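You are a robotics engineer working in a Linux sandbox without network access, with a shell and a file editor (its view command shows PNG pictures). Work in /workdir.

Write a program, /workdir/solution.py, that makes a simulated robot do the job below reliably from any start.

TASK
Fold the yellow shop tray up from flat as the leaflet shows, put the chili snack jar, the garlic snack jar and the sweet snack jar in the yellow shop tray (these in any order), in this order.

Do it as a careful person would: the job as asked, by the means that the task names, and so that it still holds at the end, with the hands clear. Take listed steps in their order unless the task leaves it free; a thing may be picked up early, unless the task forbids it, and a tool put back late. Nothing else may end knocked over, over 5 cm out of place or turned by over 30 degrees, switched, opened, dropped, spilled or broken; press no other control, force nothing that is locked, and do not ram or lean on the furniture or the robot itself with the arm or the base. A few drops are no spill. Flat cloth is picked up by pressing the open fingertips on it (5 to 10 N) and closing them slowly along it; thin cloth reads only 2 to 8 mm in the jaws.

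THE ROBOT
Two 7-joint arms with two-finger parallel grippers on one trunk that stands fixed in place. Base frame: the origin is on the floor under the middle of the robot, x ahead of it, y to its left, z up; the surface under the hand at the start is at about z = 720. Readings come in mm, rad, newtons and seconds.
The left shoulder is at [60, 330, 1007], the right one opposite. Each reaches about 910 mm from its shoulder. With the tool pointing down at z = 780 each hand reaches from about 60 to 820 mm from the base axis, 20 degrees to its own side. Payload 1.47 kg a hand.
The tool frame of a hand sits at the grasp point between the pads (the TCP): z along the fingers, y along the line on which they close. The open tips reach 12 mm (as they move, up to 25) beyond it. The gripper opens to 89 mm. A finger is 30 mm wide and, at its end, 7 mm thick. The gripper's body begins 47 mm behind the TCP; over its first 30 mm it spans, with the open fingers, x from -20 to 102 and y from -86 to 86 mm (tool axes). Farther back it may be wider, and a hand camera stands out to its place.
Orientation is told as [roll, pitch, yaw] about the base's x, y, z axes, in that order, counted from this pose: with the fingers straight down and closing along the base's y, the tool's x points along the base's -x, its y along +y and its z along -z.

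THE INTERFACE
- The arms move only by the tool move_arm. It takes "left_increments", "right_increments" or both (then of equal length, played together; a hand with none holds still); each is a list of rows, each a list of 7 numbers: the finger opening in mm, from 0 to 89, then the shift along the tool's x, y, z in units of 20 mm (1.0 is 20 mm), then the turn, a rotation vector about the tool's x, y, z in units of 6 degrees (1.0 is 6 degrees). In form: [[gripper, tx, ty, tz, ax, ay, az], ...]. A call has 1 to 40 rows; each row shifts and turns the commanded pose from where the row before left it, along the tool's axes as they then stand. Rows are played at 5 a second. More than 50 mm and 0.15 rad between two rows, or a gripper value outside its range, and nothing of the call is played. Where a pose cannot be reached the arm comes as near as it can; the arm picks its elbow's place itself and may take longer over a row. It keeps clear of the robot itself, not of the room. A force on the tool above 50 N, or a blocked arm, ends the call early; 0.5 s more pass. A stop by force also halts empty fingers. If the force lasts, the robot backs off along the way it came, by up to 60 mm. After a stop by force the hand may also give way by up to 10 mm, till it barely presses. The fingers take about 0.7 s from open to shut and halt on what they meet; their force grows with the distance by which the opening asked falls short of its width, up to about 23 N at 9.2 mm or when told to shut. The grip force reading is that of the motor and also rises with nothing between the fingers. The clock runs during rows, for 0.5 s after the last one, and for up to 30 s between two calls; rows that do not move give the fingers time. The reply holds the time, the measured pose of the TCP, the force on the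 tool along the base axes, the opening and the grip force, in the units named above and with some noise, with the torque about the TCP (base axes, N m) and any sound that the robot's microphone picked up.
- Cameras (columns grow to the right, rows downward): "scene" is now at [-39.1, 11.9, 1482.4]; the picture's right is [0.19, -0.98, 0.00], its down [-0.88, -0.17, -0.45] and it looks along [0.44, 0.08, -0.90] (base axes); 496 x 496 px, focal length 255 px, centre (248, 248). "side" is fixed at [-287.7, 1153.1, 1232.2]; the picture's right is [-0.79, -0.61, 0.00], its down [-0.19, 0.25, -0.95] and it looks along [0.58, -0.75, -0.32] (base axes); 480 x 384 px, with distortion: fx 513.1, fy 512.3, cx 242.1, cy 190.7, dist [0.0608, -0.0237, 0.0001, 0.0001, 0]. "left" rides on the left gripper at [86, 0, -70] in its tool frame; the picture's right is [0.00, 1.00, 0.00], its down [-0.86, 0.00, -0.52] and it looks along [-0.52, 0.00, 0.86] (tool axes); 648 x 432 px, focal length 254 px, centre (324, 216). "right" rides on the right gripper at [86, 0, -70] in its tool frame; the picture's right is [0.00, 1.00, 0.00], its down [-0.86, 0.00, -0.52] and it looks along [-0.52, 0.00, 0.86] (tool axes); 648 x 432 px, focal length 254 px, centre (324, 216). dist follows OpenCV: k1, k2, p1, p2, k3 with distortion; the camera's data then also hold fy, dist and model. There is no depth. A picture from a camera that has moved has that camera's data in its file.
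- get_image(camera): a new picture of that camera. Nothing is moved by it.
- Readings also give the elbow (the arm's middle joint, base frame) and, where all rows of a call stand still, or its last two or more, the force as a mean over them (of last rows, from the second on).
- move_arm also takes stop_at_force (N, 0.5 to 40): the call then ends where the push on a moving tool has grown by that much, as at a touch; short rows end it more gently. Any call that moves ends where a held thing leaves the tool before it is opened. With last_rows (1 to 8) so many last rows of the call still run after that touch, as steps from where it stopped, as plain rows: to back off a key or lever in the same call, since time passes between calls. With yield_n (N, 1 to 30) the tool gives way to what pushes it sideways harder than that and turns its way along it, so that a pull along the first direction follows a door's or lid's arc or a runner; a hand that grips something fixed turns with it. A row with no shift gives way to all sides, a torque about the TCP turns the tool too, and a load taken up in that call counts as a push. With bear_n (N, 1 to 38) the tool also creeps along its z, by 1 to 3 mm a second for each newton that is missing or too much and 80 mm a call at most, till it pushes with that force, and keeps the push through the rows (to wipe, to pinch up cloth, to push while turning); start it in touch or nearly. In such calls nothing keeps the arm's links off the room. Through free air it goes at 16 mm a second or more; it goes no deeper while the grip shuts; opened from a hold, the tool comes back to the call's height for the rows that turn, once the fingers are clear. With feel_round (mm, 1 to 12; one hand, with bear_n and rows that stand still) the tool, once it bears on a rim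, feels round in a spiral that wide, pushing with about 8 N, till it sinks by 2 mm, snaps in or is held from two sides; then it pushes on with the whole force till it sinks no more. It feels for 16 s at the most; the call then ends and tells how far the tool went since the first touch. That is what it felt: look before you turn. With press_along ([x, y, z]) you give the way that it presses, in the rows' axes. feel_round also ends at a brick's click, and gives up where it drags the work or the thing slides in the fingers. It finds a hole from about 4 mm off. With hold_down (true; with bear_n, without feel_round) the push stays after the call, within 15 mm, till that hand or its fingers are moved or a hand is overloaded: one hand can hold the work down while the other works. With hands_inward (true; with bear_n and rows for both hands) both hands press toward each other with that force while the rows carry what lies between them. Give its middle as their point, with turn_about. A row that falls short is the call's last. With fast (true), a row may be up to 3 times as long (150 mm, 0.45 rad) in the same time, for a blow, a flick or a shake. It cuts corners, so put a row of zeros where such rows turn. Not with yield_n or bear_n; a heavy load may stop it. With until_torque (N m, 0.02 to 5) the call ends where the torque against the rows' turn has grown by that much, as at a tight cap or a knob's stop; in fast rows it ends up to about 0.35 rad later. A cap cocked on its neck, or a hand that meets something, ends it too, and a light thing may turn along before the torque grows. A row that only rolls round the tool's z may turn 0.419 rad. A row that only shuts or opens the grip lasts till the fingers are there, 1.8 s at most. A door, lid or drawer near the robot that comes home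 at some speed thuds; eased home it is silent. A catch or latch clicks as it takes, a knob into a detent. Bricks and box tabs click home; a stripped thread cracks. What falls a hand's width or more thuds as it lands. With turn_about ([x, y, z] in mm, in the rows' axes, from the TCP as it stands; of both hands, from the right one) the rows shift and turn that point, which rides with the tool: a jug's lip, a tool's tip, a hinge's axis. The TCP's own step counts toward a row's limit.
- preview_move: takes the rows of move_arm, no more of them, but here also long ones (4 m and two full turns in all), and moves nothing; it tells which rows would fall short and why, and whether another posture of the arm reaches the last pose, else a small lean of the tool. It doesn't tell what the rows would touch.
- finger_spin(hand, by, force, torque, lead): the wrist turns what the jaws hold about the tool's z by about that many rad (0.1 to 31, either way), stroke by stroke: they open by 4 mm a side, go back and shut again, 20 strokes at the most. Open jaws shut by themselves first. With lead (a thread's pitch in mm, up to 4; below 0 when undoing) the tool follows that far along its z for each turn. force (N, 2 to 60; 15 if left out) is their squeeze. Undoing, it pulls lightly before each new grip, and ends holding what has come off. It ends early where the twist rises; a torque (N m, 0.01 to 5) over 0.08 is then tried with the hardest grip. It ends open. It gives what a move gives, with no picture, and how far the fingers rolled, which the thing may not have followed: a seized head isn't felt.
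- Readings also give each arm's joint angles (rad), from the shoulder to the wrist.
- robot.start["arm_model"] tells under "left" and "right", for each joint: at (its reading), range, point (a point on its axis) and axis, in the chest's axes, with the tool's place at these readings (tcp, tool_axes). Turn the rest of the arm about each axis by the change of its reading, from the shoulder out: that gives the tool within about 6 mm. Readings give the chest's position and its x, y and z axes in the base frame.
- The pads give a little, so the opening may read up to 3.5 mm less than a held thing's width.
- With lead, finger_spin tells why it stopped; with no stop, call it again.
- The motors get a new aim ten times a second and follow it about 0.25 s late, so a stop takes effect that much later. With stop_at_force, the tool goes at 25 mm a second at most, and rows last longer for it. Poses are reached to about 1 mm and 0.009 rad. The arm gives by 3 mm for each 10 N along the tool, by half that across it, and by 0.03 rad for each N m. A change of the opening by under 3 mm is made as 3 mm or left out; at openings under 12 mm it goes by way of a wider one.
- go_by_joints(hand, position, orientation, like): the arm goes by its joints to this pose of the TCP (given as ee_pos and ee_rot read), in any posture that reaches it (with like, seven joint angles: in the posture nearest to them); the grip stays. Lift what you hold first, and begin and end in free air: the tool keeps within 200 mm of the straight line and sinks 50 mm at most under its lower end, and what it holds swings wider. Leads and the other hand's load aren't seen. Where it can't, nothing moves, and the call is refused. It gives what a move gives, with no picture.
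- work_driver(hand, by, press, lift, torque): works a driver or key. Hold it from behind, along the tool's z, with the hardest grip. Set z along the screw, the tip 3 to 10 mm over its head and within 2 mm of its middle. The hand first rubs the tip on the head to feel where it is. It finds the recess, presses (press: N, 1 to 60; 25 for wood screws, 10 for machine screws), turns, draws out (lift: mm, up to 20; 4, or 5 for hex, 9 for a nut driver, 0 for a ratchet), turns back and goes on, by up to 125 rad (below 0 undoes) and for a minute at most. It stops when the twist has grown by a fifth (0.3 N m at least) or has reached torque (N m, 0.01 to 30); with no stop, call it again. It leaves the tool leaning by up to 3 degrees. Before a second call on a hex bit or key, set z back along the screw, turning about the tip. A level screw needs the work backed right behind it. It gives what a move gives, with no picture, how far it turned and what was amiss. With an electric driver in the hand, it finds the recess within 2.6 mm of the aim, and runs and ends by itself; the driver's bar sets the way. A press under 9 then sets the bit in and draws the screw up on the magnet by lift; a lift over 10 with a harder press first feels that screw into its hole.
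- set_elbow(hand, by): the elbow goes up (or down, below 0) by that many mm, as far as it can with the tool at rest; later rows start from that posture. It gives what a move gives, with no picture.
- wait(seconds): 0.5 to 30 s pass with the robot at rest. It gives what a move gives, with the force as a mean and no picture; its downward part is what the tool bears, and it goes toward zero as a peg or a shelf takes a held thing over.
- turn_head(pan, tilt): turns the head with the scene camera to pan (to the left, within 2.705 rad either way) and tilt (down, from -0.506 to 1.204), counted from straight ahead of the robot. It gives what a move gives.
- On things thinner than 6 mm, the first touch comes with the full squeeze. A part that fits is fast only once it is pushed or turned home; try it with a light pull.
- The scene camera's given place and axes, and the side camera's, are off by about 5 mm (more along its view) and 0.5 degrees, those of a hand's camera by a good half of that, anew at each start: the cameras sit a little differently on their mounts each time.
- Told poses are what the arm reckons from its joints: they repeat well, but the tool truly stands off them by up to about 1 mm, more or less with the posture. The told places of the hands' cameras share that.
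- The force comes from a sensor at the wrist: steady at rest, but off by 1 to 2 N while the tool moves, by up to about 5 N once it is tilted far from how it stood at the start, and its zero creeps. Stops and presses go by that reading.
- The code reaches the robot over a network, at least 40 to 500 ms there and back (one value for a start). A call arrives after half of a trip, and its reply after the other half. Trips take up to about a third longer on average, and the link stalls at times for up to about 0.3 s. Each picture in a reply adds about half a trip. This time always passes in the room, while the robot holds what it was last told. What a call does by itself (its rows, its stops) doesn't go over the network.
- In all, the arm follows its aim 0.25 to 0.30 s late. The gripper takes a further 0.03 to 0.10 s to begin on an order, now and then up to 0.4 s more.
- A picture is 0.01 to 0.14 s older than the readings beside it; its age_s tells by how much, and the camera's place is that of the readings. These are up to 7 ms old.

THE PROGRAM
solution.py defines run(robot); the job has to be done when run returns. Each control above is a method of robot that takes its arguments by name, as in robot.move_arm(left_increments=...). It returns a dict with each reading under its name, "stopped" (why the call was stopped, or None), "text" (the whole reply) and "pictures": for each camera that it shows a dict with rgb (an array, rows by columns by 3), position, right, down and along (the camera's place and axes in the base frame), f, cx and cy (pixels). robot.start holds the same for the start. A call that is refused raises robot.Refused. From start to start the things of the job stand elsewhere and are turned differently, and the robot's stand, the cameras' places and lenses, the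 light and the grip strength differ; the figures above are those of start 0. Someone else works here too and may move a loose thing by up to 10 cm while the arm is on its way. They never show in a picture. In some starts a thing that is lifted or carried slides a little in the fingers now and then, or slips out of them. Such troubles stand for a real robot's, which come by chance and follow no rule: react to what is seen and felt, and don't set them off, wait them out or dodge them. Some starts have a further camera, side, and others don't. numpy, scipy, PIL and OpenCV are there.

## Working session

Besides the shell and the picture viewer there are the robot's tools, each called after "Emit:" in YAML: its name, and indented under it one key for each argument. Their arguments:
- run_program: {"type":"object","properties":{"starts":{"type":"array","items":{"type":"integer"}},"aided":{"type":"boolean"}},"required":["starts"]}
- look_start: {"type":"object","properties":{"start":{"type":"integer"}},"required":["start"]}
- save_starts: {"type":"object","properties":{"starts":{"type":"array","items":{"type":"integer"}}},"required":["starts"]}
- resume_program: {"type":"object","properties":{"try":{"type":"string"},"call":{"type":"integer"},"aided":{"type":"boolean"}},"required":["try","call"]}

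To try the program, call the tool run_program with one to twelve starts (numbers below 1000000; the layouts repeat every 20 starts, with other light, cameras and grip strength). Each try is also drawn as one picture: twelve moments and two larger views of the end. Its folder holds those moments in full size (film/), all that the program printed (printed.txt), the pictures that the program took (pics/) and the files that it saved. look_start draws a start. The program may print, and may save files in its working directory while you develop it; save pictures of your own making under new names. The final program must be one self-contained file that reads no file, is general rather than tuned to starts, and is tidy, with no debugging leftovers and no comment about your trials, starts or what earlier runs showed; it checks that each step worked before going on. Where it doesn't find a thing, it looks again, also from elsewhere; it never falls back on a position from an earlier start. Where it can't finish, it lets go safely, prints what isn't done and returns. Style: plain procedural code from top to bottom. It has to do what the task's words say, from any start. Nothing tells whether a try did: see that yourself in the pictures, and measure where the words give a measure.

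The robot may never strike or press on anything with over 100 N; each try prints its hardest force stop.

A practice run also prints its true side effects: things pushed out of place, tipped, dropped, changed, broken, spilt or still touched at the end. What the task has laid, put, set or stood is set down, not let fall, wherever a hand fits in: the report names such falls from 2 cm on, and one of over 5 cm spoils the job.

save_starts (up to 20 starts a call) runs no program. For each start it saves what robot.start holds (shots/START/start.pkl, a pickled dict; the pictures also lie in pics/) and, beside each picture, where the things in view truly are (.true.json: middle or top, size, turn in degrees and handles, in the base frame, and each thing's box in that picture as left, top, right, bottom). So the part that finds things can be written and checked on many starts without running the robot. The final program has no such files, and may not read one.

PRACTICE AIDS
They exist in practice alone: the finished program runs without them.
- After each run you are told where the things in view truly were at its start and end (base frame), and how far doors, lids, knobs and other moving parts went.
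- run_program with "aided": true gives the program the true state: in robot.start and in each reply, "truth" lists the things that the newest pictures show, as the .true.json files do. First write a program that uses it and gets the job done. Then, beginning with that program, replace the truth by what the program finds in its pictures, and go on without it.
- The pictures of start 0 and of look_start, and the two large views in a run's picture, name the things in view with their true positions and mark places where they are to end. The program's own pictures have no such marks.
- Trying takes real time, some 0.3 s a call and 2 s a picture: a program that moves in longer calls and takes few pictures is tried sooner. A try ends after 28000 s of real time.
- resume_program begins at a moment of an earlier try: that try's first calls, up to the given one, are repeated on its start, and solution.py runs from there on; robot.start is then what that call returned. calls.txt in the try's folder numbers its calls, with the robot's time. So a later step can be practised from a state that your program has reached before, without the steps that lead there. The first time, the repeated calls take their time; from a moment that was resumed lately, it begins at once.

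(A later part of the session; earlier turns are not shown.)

```bash
cd /workdir; ls; ls dev; ls runs | tail -20; cat dev/lib1.py
```

```text
dev
lay.py
lay2.py
mos.py
pics
runs
shots
solution.py
start0
tt.py
v
e1.py
e10.py
e11.py
e12.py
e13.py
e14.py
e15.py
e16.py
e17.py
e18.py
e19.py
e2.py
e20.py
e21.py
e22.py
e23.py
e24.py
e25.py
e26.py
e27.py
e28.py
e3.py
e4.py
e5.py
e6.py
e7.py
e8.py
e9.py
lib0.py
lib1.py
023_start1
023_start11
023_start2
023_start9
024_start1
025_start1
026_start1
027_start1
027_start11
027_start2
027_start9
028_start1
029_start1
030_start1
031_start1
032_start1
033_start1
034_start1
035_start1
036_start1
import re, numpy as np, cv2, pickle
from scipy.spatial.transform import Rotation as Rot
np.set_printoptions(precision=1, suppress=True, linewidth=200)
DOWN = np.diag([-1.0, 1.0, -1.0])
S = {}
X,Y,Z=np.eye(3)
STILL=(None,None,None)
SH={'left':np.array([60,330,1007.]),'right':np.array([60,-330,1007.])}
def unit(v):
    v=np.asarray(v,float); return v/np.linalg.norm(v)
def rot(axis,deg): return Rot.from_rotvec(unit(axis)*np.radians(deg)).as_matrix()
def cs(a): return np.cos(np.radians(a)),np.sin(np.radians(a))
def other(h): return 'left' if h=='right' else 'right'
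def pose_of(r,h): return np.array(r[h+'_ee_pos'],float), Rot.from_euler('xyz',r[h+'_ee_rot']).as_matrix()@DOWN
def begin(robot):
    S['robot']=robot; S['last']=robot.start
    for h in ('left','right'):
        p,R=pose_of(robot.start,h); S[h]=(p,R,float(np.clip(robot.start[h+'_width'],0,89)))
        d=SH[h]-p; d[2]=0; S[h+'dir']=unit(0.38*unit(d)-Z)
def path(h,way,step=25,turn=7.5):
    p,R,g=S[h]; out=[]
    for w in way:
        q,Q,k=w[:3]
        q=p if q is None else np.asarray(q,float); Q=R if Q is None else Q; k=g if k is None else k
        st=w[3] if len(w)>3 else step
        rv=Rot.from_matrix(R.T@Q).as_rotvec()
        n=max(1,int(np.ceil(max(np.linalg.norm(q-p)/st,np.degrees(np.linalg.norm(rv))/turn)-1e-6)))
        for i in range(1,n+1): out.append((p+(q-p)*i/n,R@Rot.from_rotvec(rv*i/n).as_matrix(),k))
        p,R,g=q,Q,k
    return out
def rows_of(h,ps):
    p,R,g=S[h]; rows=[]
    for q,Q,k in ps:
        rows.append([float(k)]+list(map(float,R.T@(q-p)/20))+list(map(float,np.degrees(Rot.from_matrix(R.T@Q).as_rotvec())/6)))
        p,R=q,Q
    return rows
def nearest(line,p,R):
    best=None
    for (a,A,g),(b,B,k) in zip(line,line[1:]):
        d=np.r_[b-a,100*Rot.from_matrix(A.T@B).as_rotvec()]; e=np.r_[p-a,100*Rot.from_matrix(A.T@R).as_rotvec()]
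        t=np.clip(d@e/max(d@d,1e-9),0,1); m=np.linalg.norm(e-t*d)
        if best is None or m<best[0]: best=(m,(a+t*d[:3],A@Rot.from_rotvec(t*d[3:]/100).as_matrix(),k))
    return best[1]
def balls(p,R,g):
    B=np.array([[0,s*y,z,r] for s in (1,-1) for y,z,r in ((g/2+5,0,18),(38+g*.31,-50,24),(16,-85,40))]+[[0,0,-135,42],[0,0,-190,42],[0,0,-250,45],[84,0,-75,28],[65,0,-125,25]],float)
    return p+B[:,:3]@R.T,B[:,3]
def move(left=None,right=None,step=25,**kw):
    P={h:path(h,w,step) if w else [S[h]] for h,w in (('left',left),('right',right))}; m=999
    for i in range(max(map(len,P.values()))):
        (a,r),(b,q)=[balls(*P[h][min(i,len(P[h])-1)]) for h in P]
        m=min(m,(np.linalg.norm(a[:,None]-b,axis=2)-r[:,None]-q).min())
    if m<10: print('  CLOSE %.0f'%m)
    if m<-5: raise SystemExit
    P={h:P[h] for h,w in (('left',left),('right',right)) if w}
    n=max(map(len,P.values()))
    for h in P: P[h]+= [P[h][-1]]*(n-len(P[h]))
    while True:
        r=S['robot'].move_arm(**{h+'_increments':rows_of(h,P[h][:40]) for h in P},**kw)
        S['last']=r
        ex=[l[:150] for l in r['text'].split('\n') if not l.startswith(('left_','right_','time','chest','head','stops so far','left joints','right joints')) and 'as much as was asked' not in l]
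        if ex: print('  NOTE',r['time'],ex)
        done=40
        if r['stopped'] and 'left the tool' in r['stopped']: done=min(int(re.search(r'row (\d+)',r['stopped']).group(1))-1,len(P[h])-1)
        for h in P:
            line=[S[h]]+P[h][:40]; S[h]=line[-1]; P[h]=P[h][done:]
            p,R=pose_of(r,h)
            if r['stopped']:
                S[h]=nearest(line,p,R) if 'line' in r['stopped'] else (p,R,S[h][2])
                if P[h]: P[h]=[(p+(P[h][0][0]-p)/2,R@Rot.from_rotvec(Rot.from_matrix(R.T@P[h][0][1]).as_rotvec()/2).as_matrix(),P[h][0][2])]+P[h]
            elif 'bear_n' in kw:
                q,Q,g=S[h]; d=line[0][1]@unit(kw.get('press_along',Z)); S[h]=(q+d*((p-q)@d),Q,g)
        if not P[h] or r['stopped'] and 'left the tool' not in r['stopped']: break
    if r['stopped'] and 'as was asked' not in r['stopped']: raise SystemExit
    return r
def mv(h,way,**kw): return move(**{h:way},**kw)
def loc(p): return (np.array(p)-S['c'])@S['T']
def locv(p): return np.array(p)@S['T']
def snap(cam): return S['robot'].get_image(camera=cam)
MODEL={'':(0,0),'back wall':(0,83.2),'front wall':(0,-83.2)}
for n,s in (('left',-1),('right',1)):
    MODEL.update({n+' back ear':(s*129.6,81.8),n+' front ear':(s*129.6,-81.8),n+' outer wall':(s*135,0),n+' wall top':(s*164.8,0),n+' inner wall':(s*194.1,0)})
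PIV={'back wall':(0,56.5),'front wall':(0,-56.5),'left outer wall':(-108.2,0),'right outer wall':(108.2,0)}
def true_frame(truth,flat):
    A=[];B=[]
    for t in truth:
        n=t['name'][17:]
        if not t['name'].startswith('yellow'): continue
        if n in MODEL and (flat or n==''): A.append(MODEL[n]);B.append(t['centre'][:2])
        if n in PIV: A.append(PIV[n]);B.append(t['pivot'][:2])
    A=np.array(A,float);B=np.array(B,float)
    if len(A)<2: return None
    a=(A-A.mean(0))@[1,1j]; b=(B-B.mean(0))@[1,1j]; ang=np.angle((b*a.conj()).sum())
    T=rot(Z,np.degrees(ang)); c=np.r_[B.mean(0)-T[:2,:2]@A.mean(0),720.0]
    return c,T
def state(cams=('scene',),tag=''):
    T={}
    for c in cams:
        for t in snap(c).get('truth',[]): T[t['name']]=t
    f=true_frame(T.values(),False)
    s=' '.join(''.join(w[0] for w in n[17:].split())+'=%.1f'%t['now'] for n,t in sorted(T.items()) if abs(t.get('now',0))>1.8 and not (n.endswith('ear') and 87<t['now']<93))
    if f: s+=' off %s %.1f'%(loc(f[0])[:2],(np.degrees(Rot.from_matrix(S['T'].T@f[1]).as_rotvec()[2])+90)%180-90)
    print('STATE',tag,s); return T
def tipz(g): return np.sqrt(55**2-(g/2-9)**2)-30.04
def ori(cam,along=(0,0,-1)):
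    z=unit(along); x=unit(np.array(cam,float)-z*(z@np.array(cam,float))); return np.c_[x,np.cross(z,x),z]
def at(p,Q,g,tool=(0,0,0),step=None):
    R=S['T']@Q; t=np.array(tool,float)+[0,0,tipz(g)]
    w=(S['c']+S['T']@np.array(p,float)-R@t,R,g)
    return w+(step,) if step else w
def where(h,tool=(0,0,0),cmd=False):
    p,R=S[h][:2] if cmd else pose_of(S['last'],h); return loc(p+R@(np.array(tool,float)+[0,0,tipz(S[h][2])]))
def spin(h,Q):
    def yaw(R):
        a=np.degrees(np.arctan2(-R[0,1],R[1,1])); return (a+45)%360-45 if h=='left' else (a-45)%360-315
    a,b=yaw(S[h][1]),yaw(S['T']@Q)
    return [(None,rot(Z,t)@DOWN,None) for t in np.linspace(a,b,4)[1:]]
def go(h,w):
    sp=spin(h,S['T'].T@w[1]); p=S[h][0]
    return [(p+(w[0]-p)*(i+1)/3,s[1],w[2]) for i,s in enumerate(sp[:2])]+[w]
def force(h): return locv(S['last'][h+'_ft_force'])
def sync(h):
    p,R=pose_of(S['last'],h); S[h]=(p,R,S[h][2])
def toolv(h,d): return list(map(float,S[h][1].T@S['T']@unit(d)))
def shift(h,d,step=None):
    w=(S[h][0]+S['T']@np.array(d,float),None,None)
    return w+(step,) if step else w
def side(h):
    if (S['T'][1,0]<0)!=(h=='right'): S['T']=S['T']@rot(Z,180)
def reframe(T):
    f=true_frame(T.values(),False); h='right' if S['T'][1,0]<0 else 'left'
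    if f: S['c'],S['T']=f; side(h)
def rep(h,tag,tool=(0,0,0)): print(tag,'tip',where(h,tool),'F',force(h),end=' ')
def joints(h): return np.degrees(S['last'][h+'_joint angles']).round()
def press(h,p,Q,g,N):
    mv(h,[at([p[0],p[1],4],Q,g,step=15),STILL]); sync(h)
    d=SH[h]-S[h][0]; d[2]=0; d=unit(0.38*unit(d)-Z); S[h+'dir']=d; f0=force(h)
    mv(h,[STILL]*8,bear_n=N,hold_down=True,press_along=list(map(float,S[h][1].T@d)))
    print('press',h,where(h),force(h)-f0,S['last']['time'],joints('left'),joints('right')); sync(h)
def release(h,up=30):
    for i in range(3):
        f=force(h)
        if f[2]<5: break
        mv(h,[shift(h,[.35*f[0],.35*f[1],0]-S['T'].T@S[h+'dir']*(.42*f[2]+1),4)])
    mv(h,[shift(h,[0,0,5],3),shift(h,[0,0,up],20),STILL]); sync(h)
def drag(x,y,yaw=-90):
    h='left'; Q=ori(X); side('right')
    for k in range(3):
        mv(h,go(h,at([-165,0,60],Q,89))+[at([-165,0,4],Q,89,step=15),STILL]); sync(h)
        mv(h,[STILL]*3,bear_n=10)
        w=where(h,cmd=True)[2]; c=S['c']; a=np.degrees(np.arctan2(S['T'][1,0],S['T'][0,0])); way=[]
        n=int(max(np.hypot(x-c[0],y-c[1])/10,abs(yaw-a)/1.5))+2
        for t in np.linspace(0,1,n+1)[1:]:
            S['c']=np.array([c[0]+(x-c[0])*t,c[1]+(y-c[1])*(min(1,2*t) if y>c[1] else t),720.]); S['T']=rot(Z,a+(yaw-a)*t); way.append(at([-165,0,w],Q,89))
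        mv(h,way+[STILL],bear_n=10); print(where(h),force(h),(S['c']-c)@S['T'],yaw-a,end=' ')
        mv(h,[shift(h,[0,0,60],15),STILL]); sync(h)
        reframe(state(('left',)))
        if np.hypot(x-S['c'][0],y-S['c'][1])<12 and abs(np.degrees(np.arctan2(S['T'][1,0],S['T'][0,0]))-yaw)<4: break
def catch(h,edge,b,Q,g,N,extra=1.5,first=1):
    a=np.cross(b,Z); half=g/2+2; R=rot(a,1)@Q; a=a*first
    one,two=Q.T@(half*a-15*b),Q.T@(-half*a-15*b); Q=R
    yaw=first*np.degrees(2/half); roll=rot(b,-first*np.degrees(3.6/half))
    mv(h,[at(edge+half*a+7*b+4*Z,rot(Z,-yaw)@Q,g,one,20),STILL]); sync(h)
    mv(h,[shift(h,[0,0,-9],1)],stop_at_force=1.5); rep(h,'table',one); w0=where(h,one)[2]
    mv(h,[STILL]*3+[shift(h,[0,0,2.5],1),STILL],bear_n=N,press_along=toolv(h,-b)); rep(h,'in',one); print()
    S[h]=(pose_of(S['last'],h)[0],)+S[h][1:]
    e=where(h,one,True); p=np.r_[e[:2],w0+9.3]-extra*b; q=p-roll@a*2*half
    mv(h,[at(p,rot(Z,-yaw)@roll@Q,g,one,2),at(p,roll@Q,g,one,1.5),at(q,rot(Z,yaw*1.2)@roll@Q,g,two,1.5),at(q,rot(Z,yaw*1.2)@Q,g,two,3),at(q,Q,g,two,2)]); rep(h,'two',two); state((h,))
    return (e-edge)@b
def apart(QL,gl,QR,gr):
    h='right' if S['T'][1,0]<0 else 'left'; o=other(h)
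    def out(k,u): return (at([u,0,110],ori(Y),0)[0],None,None)
    move(**{o:[out(o,-140)],h:[out(h,140)]})
    move(**{o:go(o,at([-140,0,110],QL,gl)),h:go(h,at([140,0,110],QR,gr))})
def wall(h,u,hp,N=10,wait=12,top=135.5):
    side(h); o=other(h); g=44; Q=ori(-Y); tool=(-15,0,0)
    apart(ori(Y),89,Q,g)
    move(**{o:[at([-140,hp[1],100],ori(Y),89)],h:[at([140,-120,90],Q,g,tool)]})
    move(**{o:[at([*hp,70],ori(Y),89)],h:[at([u,-120,50],Q,g,tool)]})
    press(o,hp,ori(Y),89,36); reframe(state((h,)))
    off=catch(h,np.array([u,-109.5,0]),-Y,Q,g,N)
    def edge(a,r=53): c,n=cs(a); return [u,-(56.5+off+r*c+1.5*n),1.5+r*n-1.5*c]
    def wp(a):
        R=rot(X,np.clip((a-20)*.5,0,24)-1)@Q
        return at(edge(a),R,g,(-15,0,-8),6) if a<=70 else at(edge(a,44),R,g,tool,6)
    mv(h,[wp(a) for a in (15,20,25,30)]); rep(h,'30',tool); state((h,))
    mv(h,[wp(a) for a in np.linspace(40,top,10)]+[STILL]*2); rep(h,top,tool); state((h,))
    if np.linalg.norm(force(h))<4: raise SystemExit
    S['last']=S['robot'].wait(seconds=wait)
    mv(h,[wp(a) for a in np.linspace(top,50,7)]+[STILL]*2)
    mv(h,[shift(h,[0,-5,40]),at([140,-110,100],Q,g),STILL]); sync(h); release(o,90); reframe(state((h,)))
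def ear(h,s,top=150,wait=1):
    Q=ori(-Y)
    def wp(a,w=6.5):
        c,n=cs(a); d=np.array([c,-s*n,0]); m=np.array([-n,-s*c,0])
        return at(np.array([105,59*s,w])+(32+max(0,a-120)/8)*d-m*(1.5+11*abs(n)+15*abs(c)),Q,0,step=9 if w<20 else 25)
    mv(h,[wp(-22,70),wp(-22)[:3]+(20,)]+[wp(a) for a in np.linspace(0,top,12)]+[STILL]*(5*wait)); rep(h,'ear'); state((h,))
    mv(h,[wp(a) for a in np.linspace(top,65,5)]+[wp(65,70)]); state((h,))
def holder(h):
    side(h); o=other(h)
    apart(ori(Y),30,ori(-Y),0)
    mv(o,[at([-65,20,70],ori(Y),30)])
    press(o,(-65,20),ori(Y),30,30); reframe(state((h,)))
def raise_flap(h,top=70):
    Q=ori(-X); g=54; tool=(15,0,0)
    mv(h,[at([200,0,100],ori(-Y),g)]); mv(h,go(h,at([228,0,100],Q,g,tool)))
    off=catch(h,np.array([220,0,0.]),X,Q,g,4.5,.8)
    def wp(a,d=0): c,n=cs(a); r=112+off-min(a,30)/12+d; return at([108+r*c+1.5*n,0,1.5+r*n-1.5*c],Q,g,(15,0,-7),8)
    mv(h,[wp(a) for a in (8,15,22,30,40,50,60,top)]+[STILL]*5); rep(h,top,tool); state((h,))
    mv(h,[wp(a) for a in np.linspace(top,25,5)]+[wp(25,15),at([235,0,120],Q,g,tool),STILL]); sync(h); state((h,))
def roll(h,v=0):
    Q=ori(-Y); g=54; o=other(h)
    def A(u,w,g,st=8): return at([u+g/2,v,w],Q,g,step=st)
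    def P(c,r,a): return A(c[0]+r*cs(a)[0]+13,c[1]+r*cs(a)[1]-7,g)
    def st(t): rep(h,t); print(S['last'][h+'_width'],end=' '); state((h,))
    mv(h,go(h,A(232,120,0,25))+[A(232,35,0,20)])
    mv(h,[A(108+102*cs(a)[0]+20,102*cs(a)[1]-6,0) for a in (35,45,55,65)]+[P((108,1.5),102,75),P((108,1.5),102,90)]); st('up')
    mv(h,[P((104,56),46,a) for a in (105,115,130,140,150,160)]); st(160)
    for u,w,k in ((64,52,54),(68,38,48),(76,26,38),(86,16,26)):
        mv(h,[A(u,w,k,4)]); st(w)
    mv(h,[A(97,12,14,3),A(105,10,0,2),STILL,STILL,STILL]); st('shut')
    mv(h,[A(90,10,30),STILL,STILL,A(90,90,30,20)]); st('open')
def first(robot):
    begin(robot); T={t['name']:t for t in robot.start['truth']}
    S['c'],S['T']=true_frame(T.values(),True); return T
def resume(robot,h):
    begin(robot); S['c'],S['T']=true_frame(snap('left')['truth']+snap('right')['truth'],False); side(h)
def ear(h,s,top=148,wait=2):
    Q=ori(-Y)
    def wp(a,w=13.5):
        c,n=cs(a); d=np.array([c,-s*n,0]); m=np.array([-n,-s*c,0])
        return at(np.array([105,60.5*s,w])+(34+max(0,a-110)/6)*d-m*(1.5+13*abs(n)+15*abs(c)),Q,0,step=9 if w<30 else 25)
    mv(h,[wp(-16,70),wp(-16,18)[:3]+(20,)]+[wp(a,np.interp(a,[90,130],[18,13])) for a in np.linspace(0,top,12)]+[STILL]*(5*wait)); rep(h,'ear'); state((h,))
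    mv(h,[wp(a,np.interp(a,[90,130],[18,13])) for a in np.linspace(top,65,5)]+[wp(65,70)]); state((h,))
def brace(h,u=-108,N=20):
    Q=ori(-X)
    mv(h,[at([-120,0,110],ori(Y),30)]); mv(h,go(h,at([u,0,100],Q,89))+[at([u,0,60],Q,89),STILL]); sync(h)
    mv(h,[shift(h,[0,0,-14],1.5)],stop_at_force=4); rep(h,'ears'); state((h,)); w=where(h)[2]
    mv(h,[at([u,0,w-1.5-(w-48.5)*t],Q,89-25*t) for t in np.linspace(0,1,8)]+[STILL]*2); rep(h,'ears'); state((h,))
    d=SH[h]-S[h][0]; d[2]=0; d=unit(0.38*unit(d)-Z); S[h+'dir']=d
    mv(h,[STILL]*5,bear_n=N,hold_down=True,press_along=list(map(float,S[h][1].T@d))); rep(h,'ears'); sync(h); reframe(state((h,)))
def roll(h,v=0,up=True):
    Q=ori(-Y); g=54; o=other(h)
    def A(u,w,g,st=8): return at([u+g/2,v,w],Q,g,step=st)
    def P(c,r,a): return A(c[0]+r*cs(a)[0]+13,c[1]+r*cs(a)[1]-7,g)
    def st(t): rep(h,t); print(S['last'][h+'_width'],end=' '); state((h,))
    if up:
        mv(h,go(h,A(232,120,0,25))+[A(232,35,0,20)])
        mv(h,[A(108+102*cs(a)[0]+20,102*cs(a)[1]-6,0) for a in (35,45,55,65)]+[P((108,1.5),102,75),P((108,1.5),102,90)]); st('up')
    mv(h,[P((104,56),46,a) for a in (105,115,130,140,150,160)]); st(160)
    for u,w,k in ((64,52,54),(68,38,48),(76,26,38),(86,16,26)):
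        mv(h,[A(u,w,k,4)]); st(w)
    mv(h,[A(93,12,18,3)]); st('18')
    mv(h,[A(97,12,14,3),A(105,10,0,2),STILL,STILL,STILL]); st('shut')
    mv(h,[A(90,10,30),STILL,STILL,A(90,90,30,20)]); st('open')
def brace(h,u=-105,N=10):
    Q=ori(-X)
    mv(h,[at([-120,0,125],ori(Y),30)]); mv(h,go(h,at([u,0,115],Q,89))+[at([u,0,60],Q,89),STILL]); sync(h)
    mv(h,[shift(h,[0,0,-14],1.5)],stop_at_force=3); rep(h,'ears'); state((h,)); w=where(h)[2]
    mv(h,[at([u,0,w-1.5-(w-50)*t],Q,89-19*t) for t in np.linspace(0,1,7)]+[STILL]*2); rep(h,'ears'); state((h,))
def roll(h,prop,v=0):
    Q=ori(-Y); g=54; o=other(h)
    def A(u,w,g,st=8): return at([u+g/2,v,w],Q,g,step=st)
    def P(c,r,a): return A(c[0]+r*cs(a)[0]+13,c[1]+r*cs(a)[1]-7,g)
    def st(t): rep(h,t); print(S['last'][h+'_width'],S['last'][h+'_gripper_force'],end=' '); state((h,))
    mv(h,go(h,A(232,120,0,25))+[A(232,35,0,20)])
    mv(h,[A(108+102*cs(a)[0]+20,102*cs(a)[1]-6,0) for a in (35,45,55,65)]+[P((108,1.5),102,75),P((108,1.5),102,90)]); st('up')
    mv(h,[P((104,56),46,a) for a in (105,115,130,140,150,160)]); st(160)
    mv(h,[A(64,52,54,4),A(66,40,48,4),A(70,33,42,4)]); st('in')
    if prop: release(o,80); st('free'); brace(o); st('braced')
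    mv(h,[A(u,w,k,4) for u,w,k in ((72,26,40),(72,14,40),(76,9,36))]); st('low')
    for u,w,k in ((82,9,29),(87,9,23),(91,9,19),(95,9,15),(99,9,11),(101,9,7)):
        mv(h,[A(u,w,k,4),STILL]); st(k)
    for w in (7,5,3,1): mv(h,[A(101,w,7,1),STILL]); st('down')
    mv(h,[A(101,7,7,2),A(90,7,30),STILL,STILL,A(90,90,30,20)]); st('open')
def brace(h,u=-105,N=16):
    Q=ori(-X)
    mv(h,[at([-120,0,125],ori(Y),30)]); mv(h,go(h,at([u,0,115],Q,89))+[at([u,0,60],Q,89),STILL]); sync(h)
    mv(h,[shift(h,[0,0,-14],1.5)],stop_at_force=3); w=where(h)[2]
    mv(h,[at([u,0,w-1.5-(w-50)*t],Q,89-19*t) for t in np.linspace(0,1,7)]+[STILL]*2); rep(h,'ears'); state((h,))
    d=SH[h]-S[h][0]; d[2]=0; d=unit(0.38*unit(d)-Z); S[h+'dir']=d
    mv(h,[STILL]*5,bear_n=N,hold_down=True,press_along=list(map(float,S[h][1].T@d))); rep(h,'ears'); sync(h); state((h,))
def roll(h,prop,v=0):
    Q=ori(-Y); g=54; o=other(h)
    def A(u,w,g,t=0,st=8): return at([u,v,w],rot(Y,t)@Q,g,(0,g/2,0),step=st)
    def P(c,r,a): return A(c[0]+r*cs(a)[0]+13,c[1]+r*cs(a)[1]-7,g)
    def st(t): rep(h,t,(0,S['last'][h+'_width']/2,0)); print(S['last'][h+'_width'],S['last'][h+'_gripper_force'],end=' '); state((h,))
    mv(h,go(h,A(232,120,0,0,25))+[A(232,35,0,0,20)])
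    mv(h,[A(108+102*cs(a)[0]+20,102*cs(a)[1]-6,0) for a in (35,45,55,65)]+[P((108,1.5),102,75),P((108,1.5),102,90)]); st('up')
    mv(h,[A(105,90,50,5),A(95,84,46,10),A(86,76,42,15),A(81,66,38,20),A(82,58,34,20,4)]); st(170)
    mv(h,[A(82,47,30,20,3)]); st('in')
    if prop: release(o,80); st('free'); brace(o); st('braced')
    mv(h,[A(86,43,27,20,3)]); st('a')
    mv(h,[A(89.5,35,22,20,3),STILL,STILL]); st('b')
    mv(h,[A(84,27,27,10,3),A(78,17,32,0,3),A(80,11,29,0,3)]); st('low')
    mv(h,[A(84,9,26,0,2),A(87,8,23,0,2),A(91,8,19,0,2),A(94,8,16,0,2),A(96,8,13,0,2)]); st('near')
    for u in (97,98,99,100,101,102,103):
        r=mv(h,[A(u,8,13,0,.25)]); st(u)
        if 'click' in r['text']: break
    mv(h,[A(90,8,30),STILL,STILL,A(90,90,30,0,20)]); st('open')
    if 'click' not in r['text']: raise SystemExit
```

```bash
cd /workdir; cat dev/e22.py; echo ------; cat dev/e28.py; echo -----; cat tt.py; cat mos.py
```

```text
def run(robot):
    T=first(robot); j=T['garlic snack jar']['centre']
    drag(max(j[0]-60,370),j[1]+345,-88)
    wall('left',-20,(-100,46)); wall('right',60,(-25,36),N=11)
    for h in ('left','right'):
        holder(h); ear(h,-1); ear(h,1)
        if h=='left': release('right',80)
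    raise_flap('right'); roll('right'); release('left',80)
    holder('left'); raise_flap('left'); roll('left'); release('right',80); state(('left','right'))
------
def run(robot):
    resume(robot,'right'); state(('right',))
    roll('right',True); release('left',60)
    holder('left'); raise_flap('left'); roll('left',False); release('right',80); state(('left','right'))
-----
import json,glob,pickle
import numpy as np
def truth(s):
    T={}
    for f in glob.glob(f'/workdir/shots/{s}/pics/*.true.json'):
        for t in json.load(open(f))['things']: T[t['name']]=t
    return T
if __name__=='__main__':
  acc={}
  for s in range(20):
    T=truth(s); d=pickle.load(open(f'shots/{s}/start.pkl','rb'))
    t=T['yellow shop tray']; b=T.get('jar board',{})
    if s>9: print(s,t['centre'],t['size'],t['yaw'],'|',b.get('centre'),b.get('yaw'), [ (T[n].get('centre'),T[n].get('yaw')) for n in T if 'leaf' in n], T.get('wide bowl',{}).get('centre'))
    a=np.radians(t['yaw']); R=np.array([[np.cos(a),-np.sin(a),0],[np.sin(a),np.cos(a),0],[0,0,1]]); c=np.array(t['centre'])
    for n,u in T.items():
        if 'yellow' in n:
            for k in ('centre','pivot','top','handles'):
                if k in u: acc.setdefault((n,k),[]).append((np.array(u[k]).reshape(-1)[:3]-c)@R)
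            if 'axis' in u: acc.setdefault((n,'axis'),[]).append(np.array(u['axis'])@R)
            if 'now' in u: acc.setdefault((n,'now'),[]).append([u['now']]+u['shut_open'])
  for k in sorted(acc): print(k[0][17:],k[1],len(acc[k]),np.round(np.mean(acc[k],0),1),np.round(np.std(acc[k],0).max(),1))
  names=set()
  for s in range(20): names|=set(truth(s))
  print(names)
import sys,cv2,numpy as np,glob
# mos.py out cols scale files...
out,cols,sc=sys.argv[1],int(sys.argv[2]),float(sys.argv[3]); fs=sys.argv[4:]
ims=[]
for f in fs:
    im=cv2.resize(cv2.imread(f),None,fx=sc,fy=sc,interpolation=cv2.INTER_CUBIC if sc>1 else cv2.INTER_AREA); cv2.putText(im,f.split('/')[-1][:-4],(3,14),0,.5,(255,255,0),1); ims.append(im)
H=max(i.shape[0] for i in ims);W=max(i.shape[1] for i in ims)
rows=(len(ims)+cols-1)//cols; M=np.zeros((rows*H,cols*W,3),np.uint8)
for k,i in enumerate(ims): M[k//cols*H:k//cols*H+i.shape[0],k%cols*W:k%cols*W+i.shape[1]]=i
cv2.imwrite(out,M)
```

View /workdir/start0/pics/000_scene.png

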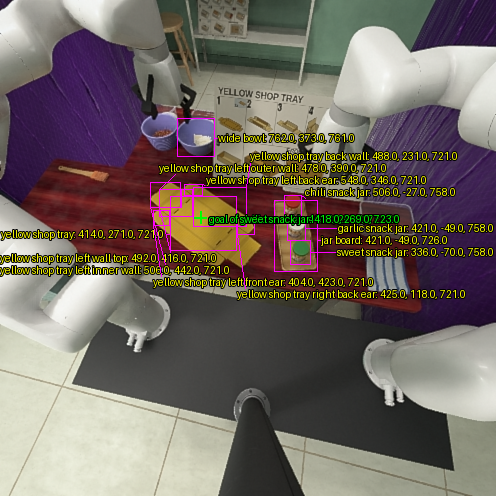

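```bash
cd /workdir; ls runs/034_start1 runs/034_start1/* | head -60; cat runs/034_start1/printed.txt; ls v
```

```text
runs/034_start1/calls.txt
runs/034_start1/film.png
runs/034_start1/printed.txt
runs/034_start1/solution.py

runs/034_start1:
calls.txt
film
film.png
pics
printed.txt
solution.py

runs/034_start1/film:
00_340s.png
01_340s.png
02_340s.png
03_358s.png
04_358s.png
05_358s.png
06_358s.png
07_358s.png
08_358s.png
09_365s.png
10_365s.png
11_365s.png

runs/034_start1/pics:
228_left.json
228_left.png
229_right.json
229_right.png
236_left.json
236_left.png
239_left.json
239_left.png
241_left.json
241_left.png
244_left.json
244_left.png
246_left.json
246_left.png
248_left.json
248_left.png
250_left.json
250_left.png
STATE  bw=90.2 fw=91.6 lbe=89.5 liw=108.2 low=89.8 lwt=70.7 rbe=91.0 rfe=91.9 riw=14.9 row=50.8 rwt=43.9 off [-6.4  0.8] 0.2
5 tip [104.3  -1.1  56.4] F [0.  1.4 4.9] 0.0 22.3 STATE  bw=90.1 fw=91.6 lbe=89.5 liw=108.3 low=89.7 lwt=70.5 rfe=91.9 riw=14.9 row=50.7 rwt=43.8 off [-6.4  0.6] 0.0
12 tip [104.2  -1.5  55.6] F [ 0.8  3.3 11.6] 0.0 22.2 STATE  bw=90.0 fw=91.6 lbe=89.5 liw=108.2 low=89.7 lwt=70.6 rfe=91.9 riw=14.9 row=50.7 rwt=43.8 off [-6.4  0.4] 0.0
20 tip [104.1  -1.5  55.3] F [ 1.7  6.7 19.4] 0.0 21.3 STATE  bw=89.8 fw=91.6 lbe=89.5 liw=108.0 low=89.7 lwt=70.8 rfe=91.9 riw=14.9 row=50.7 rwt=43.8 off [-6.4  0.4] 0.0
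28 tip [104.5  -1.6  54.9] F [ 2.8 10.3 28.4] 0.0 21.7 STATE  bw=89.6 fw=91.6 lbe=89.5 liw=107.9 low=89.7 lwt=70.9 rfe=91.9 riw=14.9 row=50.7 rwt=43.8 off [-6.4  0.2] 0.0
36 tip [105.5  -5.4  53.7] F [ 6.8  8.8 34.8] 0.0 21.7 STATE  bw=89.5 fw=91.6 lbe=89.5 liw=108.0 low=89.8 lwt=70.8 rfe=91.9 riw=14.9 row=50.7 rwt=43.8 off [-6.9 -0.7] -0.1
time: 361.2
left_ee_pos: [408.0, 317.5, 797.9]
left_ee_rot: [0.007, 0.012, -3.049]
left_ft_force: [-9.4, 5.9, 34.8]
left_mean force: [-9.68, 4.35, 33.06]
left_wrist_torque: [-0.04, 0.2, 0.0]
left_width: 0.0
left_gripper_force: 21.7
left_joint angles: [0.063, -0.066, -0.03, 2.691, 0.007, 0.503, 0.119]
left_elbow: [93.0, 328.8, 1303.0]
right_ee_pos: [428.2, 52.7, 874.6]
right_ee_rot: [0.002, 0.0, 0.098]
right_ft_force: [-0.2, -0.4, 0.1]
right_mean force: [-0.2, -0.3, 0.07]
right_wrist_torque: [0.06, -0.02, 0.0]
right_width: 30.5
right_gripper_force: 0.0
right_joint angles: [0.82, 0.304, -0.019, 1.93, 0.009, 0.906, -2.442]
right_elbow: [154.9, -230.1, 1271.0]
left joints allow a turn about the tool's z of: [3.142, -2.793]
chest position: [-0.8, -0.2, 1007.0]
chest axes: [[1.0, 0.0, 0.0007], [0.0, 1.0, 0.0002], [-0.0007, -0.0002, 1.0]]
head pan, tilt: [0.002, 0.918] dict_keys(['stopped', 'text', 'time', 'left_ee_pos', 'left_ee_rot', 'left_ft_force', 'left_mean force', 'left_wrist_torque', 'left_width', 'left_gripper_force', 'left_joint angles', 'left_elbow', 'right_ee_pos', 'right_ee_rot', 'right_ft_force', 'right_mean force', 'right_wrist_torque', 'right_width', 'right_gripper_force', 'right_joint angles', 'right_elbow', "left joints allow a turn about the tool's z of", 'chest position', 'chest axes', 'head pan, tilt', 'truth', 'pictures'])
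  NOTE 364.6 ['heard: click, click']
off tip [50.1 10.1 54. ] F [ 0.   0.2 -0.1] 30.0 0.0 STATE  bw=87.3 fw=87.7 lbe=89.5 liw=96.9 low=89.5 lwt=82.3 rbe=90.9 rfe=91.8 riw=14.9 row=50.2 rwt=43.7 off [-12.6   2.6] 0.3
a.png
all0.png
all1.png
b.png
flat.png
lay.png
lay2.png
```

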